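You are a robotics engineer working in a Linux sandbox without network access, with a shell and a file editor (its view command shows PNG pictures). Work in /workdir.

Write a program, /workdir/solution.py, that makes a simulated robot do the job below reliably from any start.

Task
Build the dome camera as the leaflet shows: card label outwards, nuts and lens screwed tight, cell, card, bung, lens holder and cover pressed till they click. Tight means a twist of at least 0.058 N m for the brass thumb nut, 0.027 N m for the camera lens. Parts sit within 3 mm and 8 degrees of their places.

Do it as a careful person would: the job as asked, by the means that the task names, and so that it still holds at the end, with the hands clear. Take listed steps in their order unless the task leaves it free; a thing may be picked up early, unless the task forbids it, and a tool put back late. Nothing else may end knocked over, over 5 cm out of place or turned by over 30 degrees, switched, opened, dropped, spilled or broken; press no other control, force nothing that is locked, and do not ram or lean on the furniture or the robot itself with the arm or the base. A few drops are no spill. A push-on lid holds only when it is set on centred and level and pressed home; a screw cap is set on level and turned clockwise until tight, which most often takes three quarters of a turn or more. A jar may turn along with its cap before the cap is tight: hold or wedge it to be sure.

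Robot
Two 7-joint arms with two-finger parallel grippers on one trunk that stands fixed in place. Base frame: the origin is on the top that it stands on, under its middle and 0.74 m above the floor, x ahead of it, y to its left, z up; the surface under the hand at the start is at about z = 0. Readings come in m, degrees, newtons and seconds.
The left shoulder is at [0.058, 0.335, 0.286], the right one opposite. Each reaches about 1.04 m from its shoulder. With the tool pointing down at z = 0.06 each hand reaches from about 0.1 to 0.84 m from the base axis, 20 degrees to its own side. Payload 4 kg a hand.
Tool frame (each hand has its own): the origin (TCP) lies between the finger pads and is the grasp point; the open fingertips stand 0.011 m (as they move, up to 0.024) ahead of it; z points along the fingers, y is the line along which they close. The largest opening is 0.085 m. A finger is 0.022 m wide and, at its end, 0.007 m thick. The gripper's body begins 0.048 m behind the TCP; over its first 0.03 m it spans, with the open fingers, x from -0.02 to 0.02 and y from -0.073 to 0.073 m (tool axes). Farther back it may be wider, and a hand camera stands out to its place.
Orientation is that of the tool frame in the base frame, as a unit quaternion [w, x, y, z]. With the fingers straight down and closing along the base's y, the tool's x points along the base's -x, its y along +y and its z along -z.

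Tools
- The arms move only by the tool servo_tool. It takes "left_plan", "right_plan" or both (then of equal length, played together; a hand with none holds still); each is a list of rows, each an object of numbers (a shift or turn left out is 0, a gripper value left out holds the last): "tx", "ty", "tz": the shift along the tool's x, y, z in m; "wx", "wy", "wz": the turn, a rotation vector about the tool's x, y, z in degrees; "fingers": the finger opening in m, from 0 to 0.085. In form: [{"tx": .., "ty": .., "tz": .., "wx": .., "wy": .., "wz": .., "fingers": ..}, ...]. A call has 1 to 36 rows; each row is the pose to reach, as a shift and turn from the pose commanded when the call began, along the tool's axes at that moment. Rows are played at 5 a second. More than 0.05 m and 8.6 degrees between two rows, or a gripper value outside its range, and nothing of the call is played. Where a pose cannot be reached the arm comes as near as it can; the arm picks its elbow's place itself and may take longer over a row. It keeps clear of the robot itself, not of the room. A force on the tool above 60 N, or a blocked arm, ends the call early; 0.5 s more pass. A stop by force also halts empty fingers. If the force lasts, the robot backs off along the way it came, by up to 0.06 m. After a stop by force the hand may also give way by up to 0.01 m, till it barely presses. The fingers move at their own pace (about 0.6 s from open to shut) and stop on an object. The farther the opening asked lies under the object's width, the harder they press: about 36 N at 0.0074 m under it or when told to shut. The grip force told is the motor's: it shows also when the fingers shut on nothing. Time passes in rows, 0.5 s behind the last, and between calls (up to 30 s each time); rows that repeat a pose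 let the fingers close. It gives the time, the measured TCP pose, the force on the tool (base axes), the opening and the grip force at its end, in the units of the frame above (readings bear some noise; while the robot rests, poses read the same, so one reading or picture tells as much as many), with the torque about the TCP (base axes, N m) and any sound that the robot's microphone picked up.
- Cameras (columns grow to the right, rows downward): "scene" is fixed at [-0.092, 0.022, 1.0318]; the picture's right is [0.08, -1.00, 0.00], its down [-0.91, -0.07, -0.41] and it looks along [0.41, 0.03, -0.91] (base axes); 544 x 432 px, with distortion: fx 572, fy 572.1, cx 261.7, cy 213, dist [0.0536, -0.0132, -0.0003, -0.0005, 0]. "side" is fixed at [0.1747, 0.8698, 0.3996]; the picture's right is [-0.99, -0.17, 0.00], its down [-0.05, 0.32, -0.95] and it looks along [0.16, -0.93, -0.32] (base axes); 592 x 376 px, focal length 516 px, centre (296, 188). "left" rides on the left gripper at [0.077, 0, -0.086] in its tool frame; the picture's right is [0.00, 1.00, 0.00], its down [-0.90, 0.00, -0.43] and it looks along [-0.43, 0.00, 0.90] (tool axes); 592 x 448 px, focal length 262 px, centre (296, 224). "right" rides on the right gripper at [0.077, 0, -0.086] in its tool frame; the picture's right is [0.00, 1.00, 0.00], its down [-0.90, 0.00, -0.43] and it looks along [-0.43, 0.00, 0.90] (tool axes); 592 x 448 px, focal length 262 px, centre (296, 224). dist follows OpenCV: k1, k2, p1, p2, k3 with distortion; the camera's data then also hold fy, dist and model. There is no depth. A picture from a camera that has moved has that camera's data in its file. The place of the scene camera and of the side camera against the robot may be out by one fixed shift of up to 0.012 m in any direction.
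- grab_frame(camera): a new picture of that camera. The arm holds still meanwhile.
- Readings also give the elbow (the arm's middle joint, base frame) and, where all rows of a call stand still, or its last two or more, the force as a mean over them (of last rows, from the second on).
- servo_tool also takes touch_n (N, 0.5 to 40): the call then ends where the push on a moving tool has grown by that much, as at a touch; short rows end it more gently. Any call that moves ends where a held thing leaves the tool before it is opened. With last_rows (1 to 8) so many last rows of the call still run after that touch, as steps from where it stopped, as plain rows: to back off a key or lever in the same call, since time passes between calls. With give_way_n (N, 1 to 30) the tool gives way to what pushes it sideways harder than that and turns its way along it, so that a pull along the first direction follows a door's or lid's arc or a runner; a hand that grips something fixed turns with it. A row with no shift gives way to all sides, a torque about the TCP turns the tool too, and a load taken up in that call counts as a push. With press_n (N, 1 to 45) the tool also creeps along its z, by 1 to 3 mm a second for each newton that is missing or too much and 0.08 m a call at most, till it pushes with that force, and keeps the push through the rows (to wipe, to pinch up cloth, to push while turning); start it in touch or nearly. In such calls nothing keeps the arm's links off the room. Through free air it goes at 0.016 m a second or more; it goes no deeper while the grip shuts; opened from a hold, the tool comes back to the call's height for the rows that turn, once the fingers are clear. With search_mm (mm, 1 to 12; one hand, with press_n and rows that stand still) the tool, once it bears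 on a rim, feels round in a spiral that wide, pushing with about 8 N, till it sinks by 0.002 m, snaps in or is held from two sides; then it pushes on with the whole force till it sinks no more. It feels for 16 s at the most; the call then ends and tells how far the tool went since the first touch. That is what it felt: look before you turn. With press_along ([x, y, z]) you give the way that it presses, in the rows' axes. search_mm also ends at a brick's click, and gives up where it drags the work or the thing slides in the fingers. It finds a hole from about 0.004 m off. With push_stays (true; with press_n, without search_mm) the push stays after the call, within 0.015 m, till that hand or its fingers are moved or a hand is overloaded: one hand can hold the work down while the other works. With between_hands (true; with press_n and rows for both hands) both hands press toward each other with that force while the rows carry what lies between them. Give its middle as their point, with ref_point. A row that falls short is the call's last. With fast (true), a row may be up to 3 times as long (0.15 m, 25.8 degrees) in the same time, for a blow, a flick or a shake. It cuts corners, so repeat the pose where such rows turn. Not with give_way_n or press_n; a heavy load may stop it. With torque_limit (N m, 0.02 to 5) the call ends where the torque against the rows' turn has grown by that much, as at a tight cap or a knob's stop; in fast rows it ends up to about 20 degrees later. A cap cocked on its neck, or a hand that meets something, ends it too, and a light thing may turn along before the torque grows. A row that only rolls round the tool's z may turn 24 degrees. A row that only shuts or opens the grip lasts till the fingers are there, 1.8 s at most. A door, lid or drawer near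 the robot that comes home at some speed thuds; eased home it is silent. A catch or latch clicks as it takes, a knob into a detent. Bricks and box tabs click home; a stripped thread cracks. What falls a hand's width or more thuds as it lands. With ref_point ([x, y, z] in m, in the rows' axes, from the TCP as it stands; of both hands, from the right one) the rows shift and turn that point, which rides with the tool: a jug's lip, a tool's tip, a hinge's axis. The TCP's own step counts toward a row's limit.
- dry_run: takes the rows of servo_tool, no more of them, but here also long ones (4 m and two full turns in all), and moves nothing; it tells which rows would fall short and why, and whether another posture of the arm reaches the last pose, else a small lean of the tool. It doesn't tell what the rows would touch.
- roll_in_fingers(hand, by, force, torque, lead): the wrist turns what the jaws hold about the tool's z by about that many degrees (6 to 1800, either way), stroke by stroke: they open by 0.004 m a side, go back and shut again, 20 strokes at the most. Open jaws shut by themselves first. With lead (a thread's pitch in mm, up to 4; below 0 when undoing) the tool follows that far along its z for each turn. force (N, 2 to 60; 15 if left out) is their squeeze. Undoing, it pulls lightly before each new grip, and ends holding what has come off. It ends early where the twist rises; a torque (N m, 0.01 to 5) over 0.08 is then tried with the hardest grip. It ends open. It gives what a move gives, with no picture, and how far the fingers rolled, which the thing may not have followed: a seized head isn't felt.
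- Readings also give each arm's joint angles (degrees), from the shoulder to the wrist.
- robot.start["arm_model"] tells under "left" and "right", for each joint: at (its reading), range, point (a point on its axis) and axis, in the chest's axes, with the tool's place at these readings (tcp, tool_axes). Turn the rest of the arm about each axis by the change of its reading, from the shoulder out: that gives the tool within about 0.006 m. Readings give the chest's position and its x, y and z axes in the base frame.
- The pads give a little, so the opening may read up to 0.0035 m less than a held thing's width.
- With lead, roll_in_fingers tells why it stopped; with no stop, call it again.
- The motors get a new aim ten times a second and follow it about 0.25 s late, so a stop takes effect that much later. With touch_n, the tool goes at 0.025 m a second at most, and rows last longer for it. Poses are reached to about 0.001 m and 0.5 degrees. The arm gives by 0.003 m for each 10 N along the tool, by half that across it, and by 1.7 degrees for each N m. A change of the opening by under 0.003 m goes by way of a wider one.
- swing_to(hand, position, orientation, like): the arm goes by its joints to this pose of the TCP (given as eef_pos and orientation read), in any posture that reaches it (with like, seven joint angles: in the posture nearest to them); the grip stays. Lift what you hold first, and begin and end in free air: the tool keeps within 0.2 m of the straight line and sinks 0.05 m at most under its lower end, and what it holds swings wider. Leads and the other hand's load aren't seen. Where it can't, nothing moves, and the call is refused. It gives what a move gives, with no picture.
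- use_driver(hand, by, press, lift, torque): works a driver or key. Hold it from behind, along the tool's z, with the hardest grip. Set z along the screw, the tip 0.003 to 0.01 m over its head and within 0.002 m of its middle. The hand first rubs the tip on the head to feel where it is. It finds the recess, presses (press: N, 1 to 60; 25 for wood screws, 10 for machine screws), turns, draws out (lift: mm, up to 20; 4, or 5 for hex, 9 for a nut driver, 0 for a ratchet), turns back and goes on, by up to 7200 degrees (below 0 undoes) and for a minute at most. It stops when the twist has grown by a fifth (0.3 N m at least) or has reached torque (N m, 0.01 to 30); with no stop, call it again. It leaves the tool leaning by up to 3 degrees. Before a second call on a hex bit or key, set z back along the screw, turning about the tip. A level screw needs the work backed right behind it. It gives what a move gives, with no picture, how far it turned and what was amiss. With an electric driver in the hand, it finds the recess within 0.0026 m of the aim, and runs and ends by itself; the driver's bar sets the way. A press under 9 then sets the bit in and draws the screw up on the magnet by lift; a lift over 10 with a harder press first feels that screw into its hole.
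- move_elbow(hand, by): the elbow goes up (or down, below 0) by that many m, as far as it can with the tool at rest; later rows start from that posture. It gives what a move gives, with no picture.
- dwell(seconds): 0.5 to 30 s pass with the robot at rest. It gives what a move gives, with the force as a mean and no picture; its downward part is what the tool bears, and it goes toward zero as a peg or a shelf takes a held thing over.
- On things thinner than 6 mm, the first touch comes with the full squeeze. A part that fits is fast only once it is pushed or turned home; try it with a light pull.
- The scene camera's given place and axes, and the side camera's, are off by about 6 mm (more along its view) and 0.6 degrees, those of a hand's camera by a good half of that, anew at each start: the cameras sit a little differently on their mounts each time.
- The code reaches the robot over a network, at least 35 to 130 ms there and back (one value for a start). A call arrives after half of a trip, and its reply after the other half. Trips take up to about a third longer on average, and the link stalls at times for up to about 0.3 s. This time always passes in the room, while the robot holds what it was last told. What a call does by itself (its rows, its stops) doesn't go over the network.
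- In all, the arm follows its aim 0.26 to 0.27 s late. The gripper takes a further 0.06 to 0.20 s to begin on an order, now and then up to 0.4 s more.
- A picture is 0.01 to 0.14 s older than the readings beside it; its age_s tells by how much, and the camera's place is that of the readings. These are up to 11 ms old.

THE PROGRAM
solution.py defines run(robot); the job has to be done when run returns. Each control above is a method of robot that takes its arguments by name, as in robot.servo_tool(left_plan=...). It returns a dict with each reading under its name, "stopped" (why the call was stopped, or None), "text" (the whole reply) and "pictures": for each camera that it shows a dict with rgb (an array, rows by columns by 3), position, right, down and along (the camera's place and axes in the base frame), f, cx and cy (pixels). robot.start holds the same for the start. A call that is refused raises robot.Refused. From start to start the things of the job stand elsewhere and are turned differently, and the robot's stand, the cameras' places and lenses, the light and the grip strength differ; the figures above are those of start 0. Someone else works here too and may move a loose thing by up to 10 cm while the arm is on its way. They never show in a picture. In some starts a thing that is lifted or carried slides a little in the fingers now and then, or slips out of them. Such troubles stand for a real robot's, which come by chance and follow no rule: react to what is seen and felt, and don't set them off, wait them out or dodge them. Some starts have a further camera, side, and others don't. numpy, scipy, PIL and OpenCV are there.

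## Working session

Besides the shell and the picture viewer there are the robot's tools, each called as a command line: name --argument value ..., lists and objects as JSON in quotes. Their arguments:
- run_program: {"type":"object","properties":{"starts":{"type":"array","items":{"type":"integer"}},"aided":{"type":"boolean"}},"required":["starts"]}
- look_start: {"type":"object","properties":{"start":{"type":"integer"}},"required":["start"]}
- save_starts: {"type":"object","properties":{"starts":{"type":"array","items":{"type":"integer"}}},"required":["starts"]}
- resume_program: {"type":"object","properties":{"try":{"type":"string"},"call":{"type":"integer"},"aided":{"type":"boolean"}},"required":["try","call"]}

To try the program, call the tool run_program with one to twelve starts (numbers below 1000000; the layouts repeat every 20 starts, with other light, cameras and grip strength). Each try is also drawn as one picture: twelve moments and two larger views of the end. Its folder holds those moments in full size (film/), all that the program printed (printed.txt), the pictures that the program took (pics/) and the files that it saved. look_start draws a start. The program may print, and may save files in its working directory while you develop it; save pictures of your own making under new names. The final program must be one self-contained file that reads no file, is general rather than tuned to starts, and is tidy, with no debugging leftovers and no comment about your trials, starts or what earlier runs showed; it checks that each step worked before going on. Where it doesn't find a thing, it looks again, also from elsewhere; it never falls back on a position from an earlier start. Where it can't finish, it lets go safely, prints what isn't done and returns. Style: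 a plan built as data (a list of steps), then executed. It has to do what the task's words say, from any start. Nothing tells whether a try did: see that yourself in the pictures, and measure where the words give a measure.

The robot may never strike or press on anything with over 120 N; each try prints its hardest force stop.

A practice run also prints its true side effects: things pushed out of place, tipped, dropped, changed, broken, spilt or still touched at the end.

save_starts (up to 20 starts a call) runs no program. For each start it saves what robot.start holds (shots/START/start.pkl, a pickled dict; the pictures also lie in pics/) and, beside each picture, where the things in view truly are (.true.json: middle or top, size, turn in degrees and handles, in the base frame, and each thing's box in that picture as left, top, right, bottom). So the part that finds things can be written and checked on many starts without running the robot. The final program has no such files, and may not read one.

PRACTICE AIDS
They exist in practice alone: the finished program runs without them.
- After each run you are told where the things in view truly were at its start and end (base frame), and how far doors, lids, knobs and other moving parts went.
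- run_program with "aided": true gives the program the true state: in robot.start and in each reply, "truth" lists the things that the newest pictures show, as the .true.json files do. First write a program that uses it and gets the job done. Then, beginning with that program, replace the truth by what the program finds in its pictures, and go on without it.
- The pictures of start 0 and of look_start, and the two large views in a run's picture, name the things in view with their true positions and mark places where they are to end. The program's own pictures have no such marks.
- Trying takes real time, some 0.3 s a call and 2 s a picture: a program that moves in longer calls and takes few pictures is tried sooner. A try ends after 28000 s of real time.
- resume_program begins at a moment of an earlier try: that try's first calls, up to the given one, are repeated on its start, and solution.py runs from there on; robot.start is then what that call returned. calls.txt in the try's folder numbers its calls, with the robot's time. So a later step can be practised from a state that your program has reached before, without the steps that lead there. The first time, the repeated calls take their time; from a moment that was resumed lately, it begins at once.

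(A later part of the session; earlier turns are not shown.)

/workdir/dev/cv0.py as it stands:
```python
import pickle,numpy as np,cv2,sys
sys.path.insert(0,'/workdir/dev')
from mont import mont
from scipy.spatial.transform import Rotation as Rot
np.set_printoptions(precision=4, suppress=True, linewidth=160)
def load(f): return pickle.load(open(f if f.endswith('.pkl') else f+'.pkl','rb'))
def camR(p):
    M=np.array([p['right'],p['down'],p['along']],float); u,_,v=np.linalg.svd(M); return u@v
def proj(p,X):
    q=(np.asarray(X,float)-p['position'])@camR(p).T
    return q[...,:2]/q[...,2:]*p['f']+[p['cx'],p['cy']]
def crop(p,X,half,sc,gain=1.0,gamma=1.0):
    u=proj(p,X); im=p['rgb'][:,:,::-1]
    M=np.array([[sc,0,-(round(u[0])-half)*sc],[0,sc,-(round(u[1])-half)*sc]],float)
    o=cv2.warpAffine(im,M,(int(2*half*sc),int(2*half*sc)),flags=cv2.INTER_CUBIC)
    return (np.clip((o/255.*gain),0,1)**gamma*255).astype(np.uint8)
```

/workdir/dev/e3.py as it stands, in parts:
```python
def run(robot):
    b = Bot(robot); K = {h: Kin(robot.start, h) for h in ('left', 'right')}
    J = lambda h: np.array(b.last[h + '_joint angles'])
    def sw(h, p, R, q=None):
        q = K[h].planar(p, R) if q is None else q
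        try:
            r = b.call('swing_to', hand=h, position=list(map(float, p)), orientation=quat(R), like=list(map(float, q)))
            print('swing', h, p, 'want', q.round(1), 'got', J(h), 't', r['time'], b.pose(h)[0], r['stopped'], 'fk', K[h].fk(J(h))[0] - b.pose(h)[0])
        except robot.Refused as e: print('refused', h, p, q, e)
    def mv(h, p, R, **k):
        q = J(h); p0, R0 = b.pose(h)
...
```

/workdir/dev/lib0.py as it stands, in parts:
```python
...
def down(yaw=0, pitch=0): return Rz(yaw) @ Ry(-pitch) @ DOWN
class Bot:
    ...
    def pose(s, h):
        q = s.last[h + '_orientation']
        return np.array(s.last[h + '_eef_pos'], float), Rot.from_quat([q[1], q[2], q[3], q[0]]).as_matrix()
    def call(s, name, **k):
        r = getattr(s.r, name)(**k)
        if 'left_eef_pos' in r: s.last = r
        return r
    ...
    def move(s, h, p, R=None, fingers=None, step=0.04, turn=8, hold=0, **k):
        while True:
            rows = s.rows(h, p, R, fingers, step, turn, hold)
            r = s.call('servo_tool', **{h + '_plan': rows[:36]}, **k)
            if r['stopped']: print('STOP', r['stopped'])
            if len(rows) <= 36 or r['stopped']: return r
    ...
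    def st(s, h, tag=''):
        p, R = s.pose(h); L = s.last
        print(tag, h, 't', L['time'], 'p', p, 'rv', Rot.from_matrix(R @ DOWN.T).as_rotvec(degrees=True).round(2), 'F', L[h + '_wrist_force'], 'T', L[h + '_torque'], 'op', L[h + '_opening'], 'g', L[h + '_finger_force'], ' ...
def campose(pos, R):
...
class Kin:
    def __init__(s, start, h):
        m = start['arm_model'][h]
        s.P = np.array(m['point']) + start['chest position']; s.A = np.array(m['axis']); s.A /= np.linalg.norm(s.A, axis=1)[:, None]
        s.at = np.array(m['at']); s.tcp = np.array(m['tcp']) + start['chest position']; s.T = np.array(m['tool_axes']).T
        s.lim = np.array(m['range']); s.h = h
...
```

View /workdir/v/a.png

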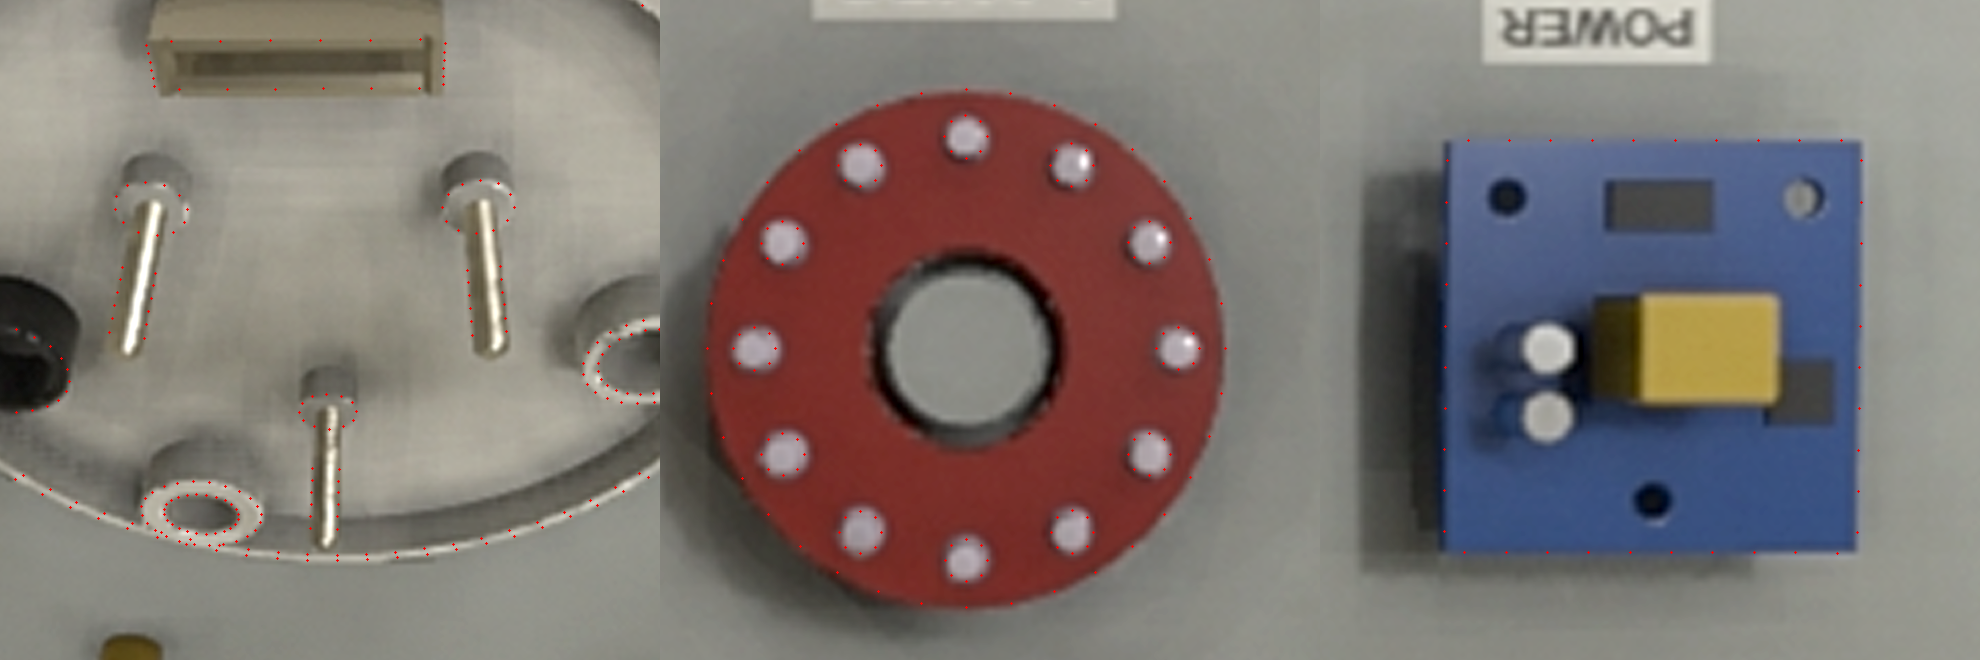

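```bash
cd /workdir
mkdir -p src; cat > src/a_geometry.py <<'E'
"""Builds the dome camera with two arms, guided by the hand cameras and by touch.

Lengths are in metres and angles in degrees; tables of sizes are written in millimetres.
"""
from dataclasses import dataclass, field
from functools import lru_cache
from itertools import product

import cv2
import numpy as np
from scipy.optimize import least_squares
from scipy.spatial.transform import Rotation

MM = 0.001
X, Y, Z = np.eye(3)


class Trouble(Exception):
    """A move, a look or a fit did not work out."""


# ---------------------------------------------------------------- geometry

def mm(*values):
    return np.array(values, float) * MM


def unit(vector):
    return vector / np.maximum(np.linalg.norm(vector, axis=-1, keepdims=True), 1e-12)


def wrap(angle, period=360):
    return (angle + period / 2) % period - period / 2


def turn(rotvec):
    return cv2.Rodrigues(np.radians(np.asarray(rotvec, float)))[0]


def rotvec_of(matrix):
    return Rotation.from_matrix(matrix).as_rotvec(degrees=True)


def heading(vector):
    return np.degrees(np.arctan2(vector[1], vector[0]))


def tool_axes(yaw, lean=0):
    """Fingers down. At yaw 0 the camera is on the robot's side; a lean above 0 lowers the camera."""
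    return turn(Z * yaw) @ turn(-Y * lean) @ np.diag([-1.0, 1.0, -1.0])


@dataclass
class Pose:
    at: np.ndarray
    axes: np.ndarray = field(default_factory=lambda: np.eye(3))

    def __matmul__(self, other):
        return Pose(self.place(other.at), self.axes @ other.axes)

    def place(self, points):
        return points @ self.axes.T + self.at

    def local(self, points):
        return (points - self.at) @ self.axes

    def inverse(self):
        return Pose(-self.at @ self.axes, self.axes.T)

    def shifted(self, shift):
        return Pose(self.at + shift, self.axes)

    def backed(self, distance):
        return self.shifted(-self.axes[:, 2] * distance)

    @property
    def yaw(self):
        return heading(self.axes[:, 1]) - 90

    @property
    def tilt(self):
        return np.degrees(np.arccos(np.clip(self.axes[2, 2], -1, 1)))


@dataclass
class Solid:
    """A box or an upright cylinder about its pose, given by half sizes."""
    pose: Pose
    half: np.ndarray
    round: bool = False

    def distance(self, points):
        offset = np.abs(self.pose.local(points))
        if self.round:
            offset = np.c_[np.hypot(offset[:, 0], offset[:, 1]), offset[:, 2]]
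        over = offset - self.half[-offset.shape[1]:]
        return np.linalg.norm(np.maximum(over, 0), axis=1) + np.minimum(over.max(axis=1), 0)

    def moved(self, pose):
        return Solid(pose @ self.pose, self.half, self.round)


def block(xs, ys, zs):
    ends = np.sort(mm(xs, ys, zs))
    return Solid(Pose(ends.mean(axis=1)), np.ptp(ends, axis=1) / 2)


def post(x, y, radius, zs):
    return Solid(Pose(mm(x, y, np.mean(zs))), mm(radius, radius, np.ptp(zs) / 2), True)


def clearance(solids, points, radii=0.0):
    """The least gap between the solids and balls about the points, up to 0.05 m."""
    middle = points.mean(axis=0)
    spread = np.linalg.norm(points - middle, axis=1).max() + np.max(radii) + 0.05
    near = [s for s in solids if np.linalg.norm(s.pose.at - middle) - np.linalg.norm(s.half) < spread]
    return min([0.05] + [(s.distance(points) - radii).min() for s in near])

E
cat > src/b_arm.py <<'E'

# ---------------------------------------------------------------- the arms

WIDE = 0.085
TRAVEL_Z = 0.17
PARK_Z = 0.56
ROW_KEYS = ("tx", "ty", "tz", "wx", "wy", "wz")
TRUNK = [post(0, 0, 55, (0, 110)), block((-90, 80), (-32, 32), (70, 110)), block((-250, 25), (-25, 25), (100, 900))]


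def tip_reach(opening):
    """How far the fingertips stand ahead of the TCP."""
    return np.sqrt(0.0575 ** 2 - (opening / 2 - 0.0055) ** 2) - 0.033


def hand_blocks(opening):
    """The pads, their backs, the linkage, the body and the cameras, in the tool frame."""
    gap, tip = opening / 2 / MM, tip_reach(opening) / MM
    finger = [((-11, 11), (gap, gap + 7), (tip - 38, tip)), ((-8, 8), (gap + 7, gap + 13.5), (tip - 38, tip - 6)),
              ((-16, 16), (gap + 1, gap + 30), (tip - 56, tip - 38)),
              ((-20, 20), (gap, max(gap + 31, 67)), (-95, tip - 56))]
    blocks = [block(xs, np.multiply(ys, side), zs) for xs, ys, zs in finger for side in (1, -1)]
    return blocks + [block((-20, 20), (-42, 42), (-80, -48)), block((-39, 39), (-42, 42), (-150, -90)),
                     block((-56, -20), (-16, 16), (-122, -77)), block((62, 91), (-16, 16), (-120, -80)),
                     block((40, 102), (-16, 16), (-120, -100)), block((30, 90), (-46, 46), (-190, -130))]


@lru_cache(maxsize=None)
def _hand_points(opening_mm):
    points = []
    for index, solid in enumerate(hand_blocks(opening_mm * MM)):
        counts = np.ceil(solid.half * 2 / (0.004 if index < 4 else 0.012)).astype(int) + 1
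        grid = np.array(list(product(*(np.linspace(-1, 1, n) for n in counts))))
        points.append(solid.pose.place(grid[np.abs(grid).max(axis=1) == 1] * solid.half))
    return np.vstack(points)


def hand_points(opening):
    return _hand_points(round(opening / MM))


def between(start, goal, pivot=None, long_way=False):
    """Poses from start to goal, a row apart: straight, or on an arc about the pivot."""
    spin = wrap(goal.yaw - start.yaw)
    if long_way:
        spin -= np.copysign(360, spin)
    rest = rotvec_of((turn(Z * spin) @ start.axes).T @ goal.axes)
    pivot, sweep = (start.at, 0) if pivot is None else (pivot, wrap(heading(goal.at - pivot) - heading(start.at - pivot)))
    first, last = start.at - pivot, turn(-Z * sweep) @ (goal.at - pivot)
    arc = np.radians(sweep) * max(np.hypot(*first[:2]), np.hypot(*last[:2]))
    count = int(max(np.hypot(np.linalg.norm(last - first), arc) / 0.044, np.hypot(spin, np.linalg.norm(rest)) / 7.8)) + 1
    return [Pose(pivot + turn(Z * sweep * s) @ (first + (last - first) * s), turn(Z * spin * s) @ start.axes @ turn(rest * s))
            for s in np.linspace(0, 1, count + 1)[1:]]


class Link:
    """The line to the robot; it keeps the newest readings."""

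    def __init__(self, robot):
        self.robot = robot
        self.reading = robot.start

    def call(self, control, **arguments):
        try:
            reply = getattr(self.robot, control)(**arguments)
        except self.robot.Refused as refusal:
            raise Trouble(f"{control} was refused: {refusal}") from refusal
        if "left_eef_pos" in reply:
            self.reading = reply
        return reply


class Arm:
    """One arm: its readings, its kinematics and its moves."""

    def __init__(self, link, name, obstacles):
        self.link, self.name, self.obstacles = link, name, obstacles
        self.side = 1 if name == "left" else -1
        self.other = None
        start = link.robot.start
        model, chest = start["arm_model"][name], Pose(np.array(start["chest position"]), np.array(start["chest axes"]).T)
        self.zero, self.limits = np.array(model["at"]), np.array(model["range"])
        self.pivots, self.hinges = chest.place(np.array(model["point"])), unit(np.array(model["axis"]) @ chest.axes.T)
        self.tool = chest @ Pose(np.array(model["tcp"]), turn(rotvec_of(np.array(model["tool_axes"]).T)))
        self.shoulder = np.r_[self.pivots[0][:2], self.pivots[1][2]]

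    def read(self, what):
        return np.array(self.link.reading[f"{self.name}_{what}"], float)

    @property
    def pose(self):
        return Pose(self.read("eef_pos"), Rotation.from_quat(np.roll(self.read("orientation"), -1)).as_matrix())

    @property
    def joints(self):
        return self.read("joint angles")

    @property
    def opening(self):
        return float(self.read("opening"))

    def forward(self, joints):
        """The tool's pose, and each joint's place and axis."""
        axes, at, pivots, hinges = np.eye(3), np.zeros(3), [], []
        for pivot, hinge, angle in zip(self.pivots, self.hinges, joints - self.zero):
            pivots.append(axes @ pivot + at)
            hinges.append(axes @ hinge)
            axes = axes @ turn(hinge * angle)
            at = pivots[-1] - axes @ pivot
        return Pose(at, axes) @ self.tool, np.array(pivots), np.array(hinges)

    def solve(self, goal, joints, held=None):
        """The nearest joint angles that reach the goal, as the servo finds them, or None."""
        for _ in range(30):
            tool, pivots, hinges = self.forward(joints)
            error = np.r_[goal.at - tool.at, cv2.Rodrigues(goal.axes @ tool.axes.T)[0].ravel()]
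            if np.abs(error).max() < 5e-4:
                return joints
            jacobian = np.vstack([np.cross(hinges, tool.at - pivots).T, hinges.T])
            if held is not None:
                jacobian[:, held] = 0
            step = jacobian.T @ np.linalg.solve(jacobian @ jacobian.T + 1e-5 * np.eye(6), error)
            joints = joints + np.degrees(step) * min(1, 0.5 / np.abs(step).max())
        return None

    def slack(self, joints):
        return np.minimum(joints - self.limits[:, 0], self.limits[:, 1] - joints)

    def balls(self, joints):
        """The links, from the foot to the wrist, as a chain of balls."""
        tool, pivots, _ = self.forward(joints)
        chain = [(pivots[0] - Z * 0.11, pivots[1], 0.05), (pivots[1], pivots[3], 0.058), (pivots[3], pivots[5], 0.052),
                 (pivots[5], tool.backed(0.13).at, 0.048)]
        return (np.vstack([np.linspace(a, b, 12) for a, b, _ in chain]), np.repeat([r for _, _, r in chain], 12))

    def body(self):
        """This arm as it stands, as an obstacle for the other."""
        return ([Solid(Pose(centre), np.full(3, radius), True) for centre, radius in zip(*self.balls(self.joints))][::2]
                + [solid.moved(self.pose) for solid in hand_blocks(self.opening)])

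    def fits(self, joints, solids, opening, room=0.008):
        """Whether this posture is off the joints' stops and clear of the solids and of the arm's own foot."""
        if joints is None or self.slack(joints).min() < 2.5:
            return False
        centres, radii = self.balls(joints)
        hand = self.forward(joints)[0].place(hand_points(opening)[::3])
        foot = [post(*self.shoulder[:2] / MM, 52, (0, 340))]
        return (clearance(solids, centres[14:], radii[14:]) > room and clearance(solids + foot, hand) > room
                and clearance(foot, centres[36:], radii[36:]) > room)

    def follow(self, joints, path, solids, opening, room=0.008):
        """The posture in which the servo would end this path, or None if it would not get through."""
        for pose in path:
            joints = self.solve(pose, joints)
            if not self.fits(joints, solids, opening, room):
                return None
        return joints

    def postures(self, goal):
        """Postures that reach the goal, the one with the elbow straight above the arm first."""
        azimuth = heading(goal.backed(0.31).at - self.shoulder)
        roll = -self.side * wrap(goal.yaw - azimuth - 180)
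        for swivel in (0, 30, -30, 60, -60):
            joints = self.solve(goal, np.array([-self.side * azimuth + 0.7 * swivel, 25, swivel, 100, 0, 60, roll]), held=2)
            if joints is not None:
                yield wrap(joints)

    def servo(self, path, fingers=None, **options):
        """One call through these poses."""
        back, rows = self.pose.inverse(), []
        for pose in path:
            step = back @ pose
            rows.append(dict(zip(ROW_KEYS, np.r_[step.at, rotvec_of(step.axes)].tolist())))
            if fingers is not None:
                rows[-1]["fingers"] = float(fingers)
        return self.link.call("servo_tool", **{f"{self.name}_plan": rows}, **options)

    def play(self, path, fingers=None):
        """Through these poses in free air."""
        while path:
            turns = [np.linalg.norm(rotvec_of(self.pose.axes.T @ pose.axes)) for pose in path[:36]]
            count = next((i for i, angle in enumerate(turns) if angle > 160), len(turns))
            reply = self.servo(path[:count], fingers)
            if reply["stopped"] or np.linalg.norm(self.pose.at - path[count - 1].at) > 0.006:
                raise Trouble(f"the {self.name} arm did not get through: {reply['stopped'] or 'it fell short'}")
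            path = path[count:]

    def move(self, goal, fingers=None):
        self.play(between(self.pose, goal), fingers)

    def settle(self, goal, within=0.0004):
        """Corrects the pose in free air till it reads right."""
        for _ in range(5):
            error = self.pose.inverse() @ goal
            if np.hypot(*error.at[:2]) < within and abs(error.at[2]) < 0.001 and np.abs(rotvec_of(error.axes)).max() < 0.5:
                return
            self.move(goal)

    def grip(self, opening):
        return self.servo([self.pose] * 2, opening)

    def raised(self, pose, height):
        return pose.shifted(Z * max(0, height - pose.at[2]))

    def route(self, goal, solids, opening, height, onward=()):
        """A servo path up, across and down to the goal that leaves a good posture for going onward, or None."""
        start = self.pose
        near = np.linalg.norm((goal.at - start.at)[:2]) < 0.05
        for level in ([max(start.at[2], goal.at[2])] if near else []) + [height]:
            top, over = self.raised(start, level), self.raised(goal, level)
            for long_way in (False, True):
                path = between(top, over, self.shoulder, long_way)
                path = (between(start, top) if top.at[2] > start.at[2] + 0.002 else []) + path
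                path += between(over, goal) if over.at[2] > goal.at[2] + 0.002 else []
                joints = self.follow(self.joints, path, solids, opening, 0.004)
                if joints is not None and abs(joints[2]) < 75 and self.follow(joints, onward, [], opening, 0) is not None:
                    return path
        return None

    def posture_for(self, goal, solids, opening, onward=()):
        """A posture at the goal from which the onward path can be followed, or None."""
        return next((joints for joints in self.postures(goal) if self.slack(joints).min() > 5
                     and self.fits(joints, solids, opening) and self.follow(joints, onward, [], opening, 0) is not None), None)

    def swing(self, goal, solids, opening, onward):
        """Goes by the joints into a fresh posture at the goal, by way of the parking pose if need be."""
        joints = self.posture_for(goal, solids, opening, onward)
        if joints is None:
            raise Trouble(f"the {self.name} arm has no posture for that place")
        parked = next(self.postures(self.parking(self.pose.yaw)))
        for stops in ([joints], [np.r_[parked[:6], self.joints[6]], joints]):
            legs = zip([self.joints] + stops, stops)
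            if all(self.fits(q, solids, opening, 0.002) for a, b in legs for q in np.linspace(a, b, 16)[2:]):
                for stop in stops:
                    pose = self.forward(stop)[0]
                    reply = self.link.call("swing_to", hand=self.name, position=pose.at.tolist(), like=stop.tolist(),
                                           orientation=np.roll(Rotation.from_matrix(pose.axes).as_quat(), 1).tolist())
                    if reply["stopped"]:
                        raise Trouble(f"the {self.name} arm was stopped: {reply['stopped']}")
                return
        raise Trouble(f"the {self.name} arm has no clear way to that place")

    def travel(self, goal, fingers=None, height=TRAVEL_Z, onward=()):
        """Goes to a pose in free air, over everything that stands on the table."""
        opening = self.opening if fingers is None else max(fingers, self.opening)
        solids = self.obstacles() + self.other.body()
        path = self.route(goal, solids, opening, height, onward)
        if path is None:
            self.move(self.raised(self.pose, height + 0.03), fingers)
            over = self.raised(goal, height + 0.03)
            path = between(over, goal)
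            self.swing(over, solids, opening, path + list(onward))
        self.play(path, fingers)

    def parking(self, yaw):
        return Pose(self.shoulder * [1, 1, 0] + [0.25, 0, PARK_Z], tool_axes(yaw))

    def park(self):
        """Goes high up, out of the other arm's way."""
        if self.pose.at[2] < PARK_Z - 0.02:
            roll = np.clip(self.joints[6], -140, 140)
            self.travel(self.parking(180 - self.side * roll), height=TRAVEL_Z + 0.05)

E
python3 - <<'E'
import pickle,time
exec(open('/workdir/src/a_geometry.py').read()+open('/workdir/src/b_arm.py').read())
class R: start=pickle.load(open('/workdir/shots/0/start.pkl','rb'))
L=Link(R); np.set_printoptions(precision=2,suppress=True,linewidth=150)
A={h:Arm(L,h,lambda:TRUNK) for h in('left','right')}
A['left'].other=A['right'];A['right'].other=A['left']
print(len(hand_points(0.03)))
for h,a in A.items():
    for yaw in (0,90,180,-90):
        t=time.time();print(h,yaw,[q.round() for q in a.postures(Pose(np.array([.32,.03,.05]),tool_axes(yaw)))][:2],time.time()-t)
    print(next(a.postures(a.parking(90))),next(a.postures(a.parking(180-a.side*100))))
    t=time.time();p=a.route(Pose(np.array([.32,.03,.08]),tool_axes(90*a.side)),TRUNK+a.other.body(),0.085,0.17);print(p and len(p),time.time()-t)
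E
```

```text
1788
left 0 [array([ 49.,  35.,   0., 115.,  -0.,  30., 131.]), array([ 70.,  37.,  30., 116., -32.,  35., 162.])] 0.0071718692779541016
left 90 [array([ 49.,  35.,   0., 115.,  -0.,  30.,  41.]), array([ 70.,  37.,  30., 116., -32.,  35.,  72.])] 0.005872249603271484
left 180 [array([ 49.,  35.,   0., 115.,  -0.,  30., -49.]), array([ 70.,  37.,  30., 116., -32.,  35., -18.])] 0.00546574592590332
left -90 [array([  49.,   35.,    0.,  115.,   -0.,   30., -139.]), array([  70.,   37.,   30.,  116.,  -32.,   35., -108.])] 0.005645751953125
[ -0.29  -2.54   0.    61.26  -0.   121.29  90.32] [ -0.29  -2.54   0.    61.26  -0.   121.29 100.31]
15 0.03995490074157715
right 0 [array([ 54.,  38.,   0., 106.,   0.,  35., 126.]), array([ 74.,  41.,  30., 107., -30.,  40., 154.])] 0.005692958831787109
right 90 [array([  54.,   38.,    0.,  106.,    0.,   35., -144.]), array([  74.,   41.,   30.,  107.,  -30.,   40., -116.])] 0.006166934967041016
right 180 [array([ 54.,  38.,   0., 106.,   0.,  35., -54.]), array([ 74.,  41.,  30., 107., -30.,  40., -26.])] 0.005601167678833008
right -90 [array([ 54.,  38.,   0., 106.,   0.,  35.,  36.]), array([ 74.,  41.,  30., 107., -30.,  40.,  64.])] 0.005727052688598633
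[ -0.34  -2.54   0.    61.24   0.   121.3  -89.69] [ -0.33  -2.53   0.    61.24   0.   121.3  100.31]
15 0.04038405418395996
```

```bash
cd /workdir; df -h . | tail -1; sed -i 's/^PARK_Z = 0.56/PARK_Z = 0.48/; s/\[0.25, 0, PARK_Z\]/[0.29, 0, PARK_Z]/' src/b_arm.py
cat > dev/rec.py <<'E'

# ---- development harness (never part of the final program)
import pickle as _pk, time as _tm
np.set_printoptions(precision=4, suppress=True, linewidth=170)
class Recorder:
    def __init__(s, robot):
        s._r = robot; s.start = robot.start; s.Refused = robot.Refused; s.n = 0; s.pics = 0; s.tag = ''
        s.log = open('log.txt', 'w'); s.meta = open('meta.pkl', 'wb'); s.last = robot.start
        _pk.dump({k: v for k, v in robot.start.items() if k != 'pictures'}, s.meta)
    def note(s, *a):
        print('#', *a, file=s.log, flush=True)
    def __getattr__(s, name):
        def call(**k):
            try: r = getattr(s._r, name)(**k)
            except s.Refused as e:
                s.note('REFUSED', name, e); raise
            if name != 'dry_run': s.n += 1
            if 'left_eef_pos' in r: s.last = r
            if name == 'grab_frame':
                c = k['camera']; m = {a: b for a, b in r['pictures'][c].items() if a != 'rgb'}
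                m.update(camera=c, index=s.pics, call=s.n, tag=s.tag, truth=r.get('truth'), reading={a: b for a, b in s.last.items() if a.startswith(('left_', 'right_'))})
                _pk.dump(m, s.meta); s.meta.flush()
                print(s.n, 'PIC', s.pics, c, s.tag, file=s.log, flush=True); s.pics += 1
            elif 'left_eef_pos' in r:
                h = k.get('hand') or ('left' if 'left_plan' in k else 'right' if 'right_plan' in k else getattr(s, 'h', 'right')); s.h = h
                q = r[h + '_orientation']; A = Rotation.from_quat(np.roll(q, -1)).as_matrix(); P = Pose(np.array(r[h + '_eef_pos']), A)
                o = {a: (round(b, 3) if isinstance(b, float) else b) for a, b in k.items() if not a.endswith('_plan') and a not in ('hand', 'position', 'orientation', 'like')}
                ex = {a: b for a, b in r.items() if not a.startswith(('left', 'right', 'chest')) and a not in ('text', 'pictures', 'truth', 'time', 'stopped', 'hardest press of base, trunk or arm so far', 'stops so far')}
                print(s.n, 't%.0f' % r['time'], name[:5], h[0], len(k.get(h + '_plan', [])), o or '', 'p', (P.at * 1000).round(1), 'yaw %.1f tilt %.1f' % (wrap(P.yaw), 180 - P.tilt), 'F', r[h + '_wrist_force'], 'Tz', r[h + '_torque'][2],
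                      'op %.1f g %.0f' % (r[h + '_opening'] * 1000, r[h + '_finger_force']), 'j3 %.0f j7 %.0f' % (r[h + '_joint angles'][2], r[h + '_joint angles'][6]), r['stopped'] or '', ex or '', file=s.log, flush=True)
            return r
        return call
E
cat > dev/e4.py <<'E'
def furniture(b):
    lean = Pose(b + mm(192, 0, 0), turn(Y * 30))
    return TRUNK + [s.moved(Pose(b)) for s in (block((-600, 600), (-900, -610), (0, 1500)), block((395, 900), (-900, 900), (0, 1500)), post(95, -295, 75, (0, 50)), post(95, -295, 35, (0, 100)), post(0, 0, 66, (0, 45)))] + [block((0, 100), (-225, 235), (0, 310)).moved(lean)]
def run(robot):
    rec = Recorder(robot); link = Link(rec); solids = list(TRUNK)
    A = {h: Arm(link, h, lambda: solids) for h in ('left', 'right')}
    A['left'].other = A['right']; A['right'].other = A['left']
    truth = {}
    def snap(a, tag):
        rec.tag = tag; r = link.call('grab_frame', camera=a.name)
        for t in r['truth']: truth[t['name'], tuple(t['centre'])] = t
    for t in robot.start['truth']: truth[t['name'], tuple(t['centre'])] = t
    ring = [t for t in truth.values() if t['name'].startswith('night')][0]['centre']
    b = np.array([ring[0] - 0.01, ring[1] + 0.135, 0])
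    order = sorted(A.values(), key=lambda a: -a.pose.at[1] * a.side)
    for a in order:
        a.swing(Pose(np.array([0.33, 0.2 * a.side, 0.27]), tool_axes(0)), solids + a.other.body(), WIDE, []); snap(a, 'first')
    solids[:] = furniture(b)
    def aim(pt, dist, yaw, lean):
        R = tool_axes(yaw, lean)
        return Pose(pt - R @ (np.array([-0.43, 0, 0.903]) * dist + mm(77, 0, -86)), R)
    rng = np.random.default_rng(int(abs(ring[1]) * 1e4 + robot.start['left_wrist_force'][0] * 10 + 100))
    A['left'].park()
    for a in (A['right'], A['left']):
        s = a.side
        for yaw, lean in ((0, 0), (90, -25), (180, 0), (135, 25)):
            try: a.travel(aim(b + Z * 0.02, 0.17, yaw * s, lean)); snap(a, 'calib')
            except Trouble as e: print('calib', yaw, lean, e)
        for y in (0.06, 0.22, 0.38):
            try: a.travel(Pose(np.array([b[0] - 0.02, b[1] + s * y, 0.19]), tool_axes(90 * s))); snap(a, 'survey')
            except Trouble as e: print('survey', y, e)
        for t in sorted(truth.values(), key=lambda t: t['centre'][1] * -s):
            c = np.array(t['centre']); 
            if 'leaflet' in t['name'] or 'cover' in t['name'] or (c[1] - b[1]) * s < 0: continue
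            w = min(WIDE, t['size'][0] + 0.018); az = heading(c - a.shoulder)
            n = 2 if t['tilt'] else 1
            for lean, dy in [(0, d) for d in rng.permutation([-130, -90, -45, 0, 45, 90, 130])] + [(-20, 0), (-20, 30), (20, 0), (20, 25), (35, 0), (35, 25), (35, -25)]:
                yaw = az + 180 + dy
                if t['size'][0] > 0.05 or 'card' in t['name']: yaw = 90 * s
                g = Pose(c, tool_axes(yaw, lean)).backed(0.075)
                if a.posture_for(g, solids + a.other.body(), WIDE) is None: continue
                try: a.travel(g, w); snap(a, 'close ' + t['name']); n -= 1
                except Trouble as e: print(t['name'], e)
                if n == 0: break
            else: print('no view', t)
        if s < 0:
            a.travel(aim(b + mm(95, -295, 60), 0.2, -90, 0), WIDE); snap(a, 'close cover')
        a.park()
E
cat src/a_geometry.py src/b_arm.py dev/rec.py dev/e4.py > solution.py
```

```text
/dev/vda        252G  1.6G   80G   2% /
```

run_program --starts '[6,13]' --aided true

```text
start 6: the program ran to its end; ended at 136 s after 75 calls; force stops 0; side effects: none; picture: runs/005_start6/film.png
truly, at the start (base frame, m): drying capsule middle [0.254, 0.245, 0.021], turned 74.0 degrees; blue circuit board middle [0.285, 0.045, 0.023], turned -90.0 degrees; green sensor board middle [0.285, 0.145, 0.02], turned -90.0 degrees; board spacer middle [0.463, 0.1, 0.006], turned -87.0 degrees; board spacer middle [0.389, -0.203, 0.014], turned 56.0 degrees; board spacer middle [0.421, 0.121, 0.014], turned 77.0 degrees; night lamp ring middle [0.28, -0.255, 0.02], turned -90.0 degrees; lens collar middle [0.396, -0.033, 0.017], turned 104.0 degrees; clock cell middle [0.047, 0.117, 0.013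], turned -158.0 degrees; memory card middle [0.205, 0.13, 0.024], turned -90.0 degrees; cable hole bung middle [0.331, 0.216, 0.018], turned -128.0 degrees; brass thumb nut middle [0.373, -0.105, 0.013], turned -151.0 degrees; brass thumb nut middle [0.421, -0.197, 0.013], turned 120.0 degrees; brass thumb nut middle [0.468, -0.431, 0.007], turned 88.0 degrees; lens holder middle [0.021, -0.406, 0.01], turned 145.0 degrees; camera lens middle [0.386, -0.153, 0.019], turned 87.0 degrees
truly, at the end (base frame, m): drying capsule middle [0.254, 0.245, 0.021], turned 74.0 degrees; blue circuit board middle [0.285, 0.045, 0.023], turned -90.0 degrees; green sensor board middle [0.285, 0.145, 0.02], turned -90.0 degrees; board spacer middle [0.463, 0.1, 0.006], turned -87.0 degrees; board spacer middle [0.389, -0.203, 0.014], turned 56.0 degrees; board spacer middle [0.421, 0.121, 0.014], turned 77.0 degrees; night lamp ring middle [0.28, -0.255, 0.02], turned -90.0 degrees; lens collar middle [0.396, -0.033, 0.017], turned 104.0 degrees; clock cell middle [0.047, 0.117, 0.013], turned -158.0 degrees; memory card middle [0.205, 0.13, 0.024], turned -90.0 degrees; cable hole bung middle [0.331, 0.216, 0.018], turned -128.0 degrees; brass thumb nut middle [0.373, -0.105, 0.013], turned -151.0 degrees; brass thumb nut middle [0.421, -0.197, 0.013], turned 120.0 degrees; brass thumb nut middle [0.468, -0.431, 0.007], turned 88.0 degrees; lens holder middle [0.021, -0.406, 0.01], turned 145.0 degrees; camera lens middle [0.386, -0.153, 0.019], turned 87.0 degrees
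calib 90 -25 the right arm has no posture for that place
no view {'name': 'clock cell', 'centre': [0.047, 0.117, 0.013], 'size': [0.014, 0.014, 0.026], 'yaw': -158.0, 'tilt': 0, 'foot_top_z': [0.0, 0.026]}

start 13: the program ran to its end; ended at 141 s after 72 calls; force stops 0; side effects: none; picture: runs/005_start13/film.png
truly, at the start (base frame, m): drying capsule middle [0.449, 0.207, 0.02], turned -57.0 degrees; blue circuit board middle [0.335, 0.295, 0.023], turned -90.0 degrees; green sensor board middle [0.335, 0.395, 0.02], turned -90.0 degrees; board spacer middle [0.456, 0.072, 0.014], turned -122.0 degrees; board spacer middle [0.482, 0.284, 0.014], turned 106.0 degrees; board spacer middle [0.358, 0.456, 0.014], turned -48.0 degrees; night lamp ring middle [0.33, -0.005, 0.02], turned -90.0 degrees; lens collar middle [0.139, -0.033, 0.009], turned -170.0 degrees; clock cell middle [0.211, 0.477, 0.021], turned -31.0 degrees; memory card middle [0.255, 0.38, 0.024], turned -90.0 degrees; cable hole bung middle [0.112, 0.444, 0.01], turned -148.0 degrees; brass thumb nut middle [0.085, -0.096, 0.005], turned -26.0 degrees; brass thumb nut middle [0.494, 0.083, 0.013], turned 176.0 degrees; brass thumb nut middle [0.455, -0.077, 0.013], turned 115.0 degrees; lens holder middle [0.491, -0.057, 0.018], turned 58.0 degrees; camera lens middle [0.43, 0.031, 0.019], turned 66.0 degrees
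truly, at the end (base frame, m): drying capsule middle [0.449, 0.207, 0.02], turned -57.0 degrees; blue circuit board middle [0.335, 0.295, 0.023], turned -90.0 degrees; green sensor board middle [0.335, 0.395, 0.02], turned -90.0 degrees; board spacer middle [0.456, 0.072, 0.014], turned -122.0 degrees; board spacer middle [0.482, 0.284, 0.014], turned 106.0 degrees; board spacer middle [0.358, 0.456, 0.014], turned -48.0 degrees; night lamp ring middle [0.33, -0.005, 0.02], turned -90.0 degrees; lens collar middle [0.139, -0.033, 0.009], turned -170.0 degrees; clock cell middle [0.211, 0.477, 0.021], turned -31.0 degrees; memory card middle [0.255, 0.38, 0.024], turned -90.0 degrees; cable hole bung middle [0.112, 0.444, 0.01], turned -148.0 degrees; brass thumb nut middle [0.085, -0.096, 0.005], turned -26.0 degrees; brass thumb nut middle [0.494, 0.083, 0.013], turned 176.0 degrees; brass thumb nut middle [0.455, -0.077, 0.013], turned 115.0 degrees; lens holder middle [0.491, -0.057, 0.018], turned 58.0 degrees; camera lens middle [0.43, 0.031, 0.019], turned 66.0 degrees
no view {'name': 'brass thumb nut', 'centre': [0.085, -0.096, 0.005], 'size': [0.014, 0.013, 0.01], 'yaw': -26.0, 'tilt': 0, 'foot_top_z': [0.0, 0.01]}
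```

```bash
cd /workdir; ls runs; cut -c1-200 runs/005_start6/log.txt | grep -v PIC | head -50
```

```text
002_start0
003_start0
004_start20
005_start13
005_start6
1 t5 swing r 0  p [ 330.1 -199.8  269.9] yaw 0.0 tilt 0.3 F [-0.3, -0.1, 0.4] Tz 0.01 op 85.0 g 0 j3 -6 j7 154  
3 t7 swing l 0  p [330.2 200.  270.5] yaw -0.0 tilt 0.2 F [0.3, -0.2, -0.1] Tz 0.03 op 85.3 g 0 j3 -2 j7 155  
5 t9 servo l 6  p [348.8 332.2 480.7] yaw 40.1 tilt 0.1 F [-0.6, -0.8, 0.2] Tz 0.02 op 85.3 g 0 j3 10 j7 140  
6 t11 servo r 6  p [ 274.1 -118.9   85.1] yaw 0.0 tilt 0.3 F [0.4, 0.2, 0.4] Tz 0.01 op 85.0 g 0 j3 -7 j7 129  
8 t12 servo r 3  p [ 272.8 -119.2  200.9] yaw 0.0 tilt 0.4 F [-1.0, 0.3, -0.6] Tz -0.01 op 85.0 g 0 j3 -11 j7 134  
9 t17 servo r 21  p [ 268.6 -120.9  202.5] yaw -157.5 tilt 0.4 F [1.0, 1.0, -0.5] Tz 0.02 op 85.0 g 0 j3 1 j7 -22  
10 t19 servo r 6  p [ 266.2 -119.7   88.3] yaw 180.0 tilt 0.2 F [-0.1, 0.4, -1.3] Tz 0.02 op 85.0 g 0 j3 6 j7 -40  
12 t21 servo r 8  p [ 287.3 -101.9   82.3] yaw -135.1 tilt 24.9 F [0.5, 0.3, -0.5] Tz 0.02 op 85.0 g 0 j3 -7 j7 -4  
14 t24 servo r 9  p [ 250.9 -180.9  190.6] yaw -89.7 tilt 0.2 F [0.1, -0.3, -0.4] Tz -0.05 op 85.0 g 0 j3 -14 j7 52  
16 t26 servo r 5  p [ 247.  -338.8  189.7] yaw -90.2 tilt 0.1 F [0.3, -0.3, -0.3] Tz -0.02 op 85.0 g 0 j3 8 j7 91  
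18 t27 servo r 5  p [ 252.  -500.7  188.5] yaw -90.2 tilt 0.5 F [-0.3, -0.6, 0.5] Tz 0.0 op 85.0 g 0 j3 31 j7 135  
20 t32 servo r 23  p [ 468.9 -433.    81.2] yaw 121.3 tilt 0.3 F [-1.4, 0.1, 0.1] Tz 0.03 op 31.6 g 0 j3 41 j7 -12  
22 t37 servo r 21  p [ 466.7 -429.2   82.6] yaw -79.2 tilt 0.2 F [0.4, 0.9, -0.2] Tz 0.0 op 31.6 g 0 j3 -3 j7 112  
23 t38 servo r 2  p [ 468.4 -431.5   81.8] yaw -64.0 tilt 0.3 F [0.1, 0.4, 0.3] Tz -0.01 op 31.6 g 0 j3 -8 j7 124  
25 t44 servo r 24  p [  83.6 -549.6  171.7] yaw 137.9 tilt 23.8 F [-0.2, -0.1, 1.0] Tz -0.01 op 38.3 g 0 j3 42 j7 35  
26 t47 servo r 13  p [   1.8 -445.3   71.5] yaw 63.0 tilt 35.6 F [-0.2, -0.2, 0.6] Tz 0.01 op 38.3 g 0 j3 50 j7 40  
28 t52 servo r 23  p [ 304.6 -245.6   88.1] yaw -161.2 tilt 20.7 F [0.0, 1.3, -0.4] Tz 0.02 op 68.6 g 0 j3 9 j7 5  
30 t58 servo r 22  p [ 386.9 -204.7   90.3] yaw -29.1 tilt 0.1 F [0.5, -1.0, 0.5] Tz 0.0 op 29.6 g 0 j3 -13 j7 119  
32 t61 servo r 12  p [ 423.7 -197.2   88.6] yaw -114.6 tilt 0.1 F [-0.4, 0.7, 0.3] Tz -0.04 op 31.6 g 0 j3 11 j7 55  
34 t66 servo r 21  p [ 385.  -154.4   93.9] yaw 118.2 tilt 0.3 F [0.4, -0.4, 0.5] Tz -0.02 op 37.6 g 0 j3 37 j7 -61  
36 t71 servo r 23  p [ 366.  -404.   153.9] yaw -90.0 tilt 0.1 F [-0.1, 0.0, 0.1] Tz 0.0 op 85.3 g 0 j3 16 j7 110  
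38 t73 servo r 9  p [ 349.2 -333.   480.6] yaw -69.5 tilt 0.3 F [-0.2, 0.3, 0.3] Tz 0.02 op 85.3 g 0 j3 8 j7 111  
39 t78 servo l 18  p [ 273.4 -123.4   84.8] yaw 0.0 tilt 0.3 F [-0.1, -0.7, -0.2] Tz 0.04 op 85.3 g 0 j3 -11 j7 107  
41 t81 servo l 13  p [271.9 -86.6  81.6] yaw 90.2 tilt 25.3 F [0.3, 0.2, -0.5] Tz 0.0 op 85.3 g 0 j3 -20 j7 73  
43 t82 servo l 3  p [271.7 -86.9 198.2] yaw 90.1 tilt 25.3 F [-0.4, -0.3, -1.1] Tz 0.0 op 85.3 g 0 j3 -2 j7 59  
44 t89 swing l 0  p [ 266.4 -120.   200.1] yaw -179.9 tilt 0.3 F [0.2, -0.4, -1.0] Tz 0.04 op 85.3 g 0 j3 1 j7 -65  
45 t90 servo l 3  p [ 265.1 -121.1   86.8] yaw 180.0 tilt 0.6 F [-1.0, 0.1, -0.8] Tz 0.02 op 85.3 g 0 j3 1 j7 -65  
47 t93 servo l 8  p [ 289.8 -136.3   84.1] yaw 135.0 tilt 24.9 F [0.1, -0.1, 0.8] Tz 0.0 op 85.3 g 0 j3 -15 j7 -20  
49 t95 servo l 9  p [248.2 -59.6 190.6] yaw 89.8 tilt 0.5 F [0.1, 0.4, 0.6] Tz 0.02 op 85.3 g 0 j3 -28 j7 12  
51 t97 servo l 4  p [249.3  98.8 188.1] yaw 89.9 tilt 0.3 F [0.0, -0.1, -0.3] Tz 0.01 op 85.3 g 0 j3 -29 j7 33  
53 t98 servo l 5  p [248.  260.7 190.6] yaw 90.4 tilt 0.2 F [-0.8, 0.8, -0.7] Tz 0.01 op 85.3 g 0 j3 -15 j7 72  
55 t102 servo l 12  p [278.7 236.3  92.4] yaw 156.2 tilt 19.9 F [-0.2, -1.7, -0.3] Tz 0.02 op 31.0 g 0 j3 -16 j7 -10  
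57 t104 servo l 7  p [333.3 216.4  92.2] yaw 157.0 tilt 0.3 F [-0.7, -0.5, 0.2] Tz 0.0 op 36.7 g 0 j3 -15 j7 -11  
59 t107 servo l 13  p [282.  143.3  95.9] yaw 89.8 tilt 0.4 F [0.6, -0.2, 0.4] Tz 0.0 op 73.7 g 0 j3 -28 j7 28  
61 t109 servo l 6  p [205.5 128.7  98.9] yaw 90.2 tilt 0.4 F [-0.4, 0.8, 0.3] Tz 0.02 op 42.0 g 0 j3 -32 j7 12  
63 t112 servo l 12  p [423.3 122.4  90.1] yaw 149.9 tilt 0.2 F [-0.3, -0.4, -0.4] Tz -0.03 op 30.2 g 0 j3 -18 j7 -13  
65 t117 servo l 18  p [461.9  99.9  79.2] yaw 20.4 tilt 0.2 F [-0.2, -0.1, 0.4] Tz 0.01 op 30.2 g 0 j3 -50 j7 91  
67 t121 servo l 18  p [441.2 112.6  76.3] yaw 150.1 tilt 20.1 F [0.3, -0.4, 0.3] Tz -0.02 op 30.2 g 0 j3 -2 j7 -8  
69 t124 servo l 14  p [284.5  45.1  98.6] yaw 90.3 tilt 0.3 F [0.3, -0.2, 0.1] Tz 0.0 op 75.0 g 0 j3 -24 j7 20  
71 t128 servo l 16  p [397.  -35.1  92.7] yaw 177.7 tilt 0.0 F [0.1, -0.3, 0.4] Tz 0.03 op 48.9 g 0 j3 -3 j7 -47  
73 t131 servo l 11  p [ 372.7 -104.8   89.6] yaw 125.6 tilt 0.1 F [0.3, -0.3, 0.3] Tz 0.0 op 31.2 g 0 j3 -16 j7 -11  
75 t136 servo l 18  p [347.  332.3 476.7] yaw -168.9 tilt 0.3 F [0.4, -0.2, 0.0] Tz 0.0 op 31.2 g 0 j3 4 j7 -10  
```

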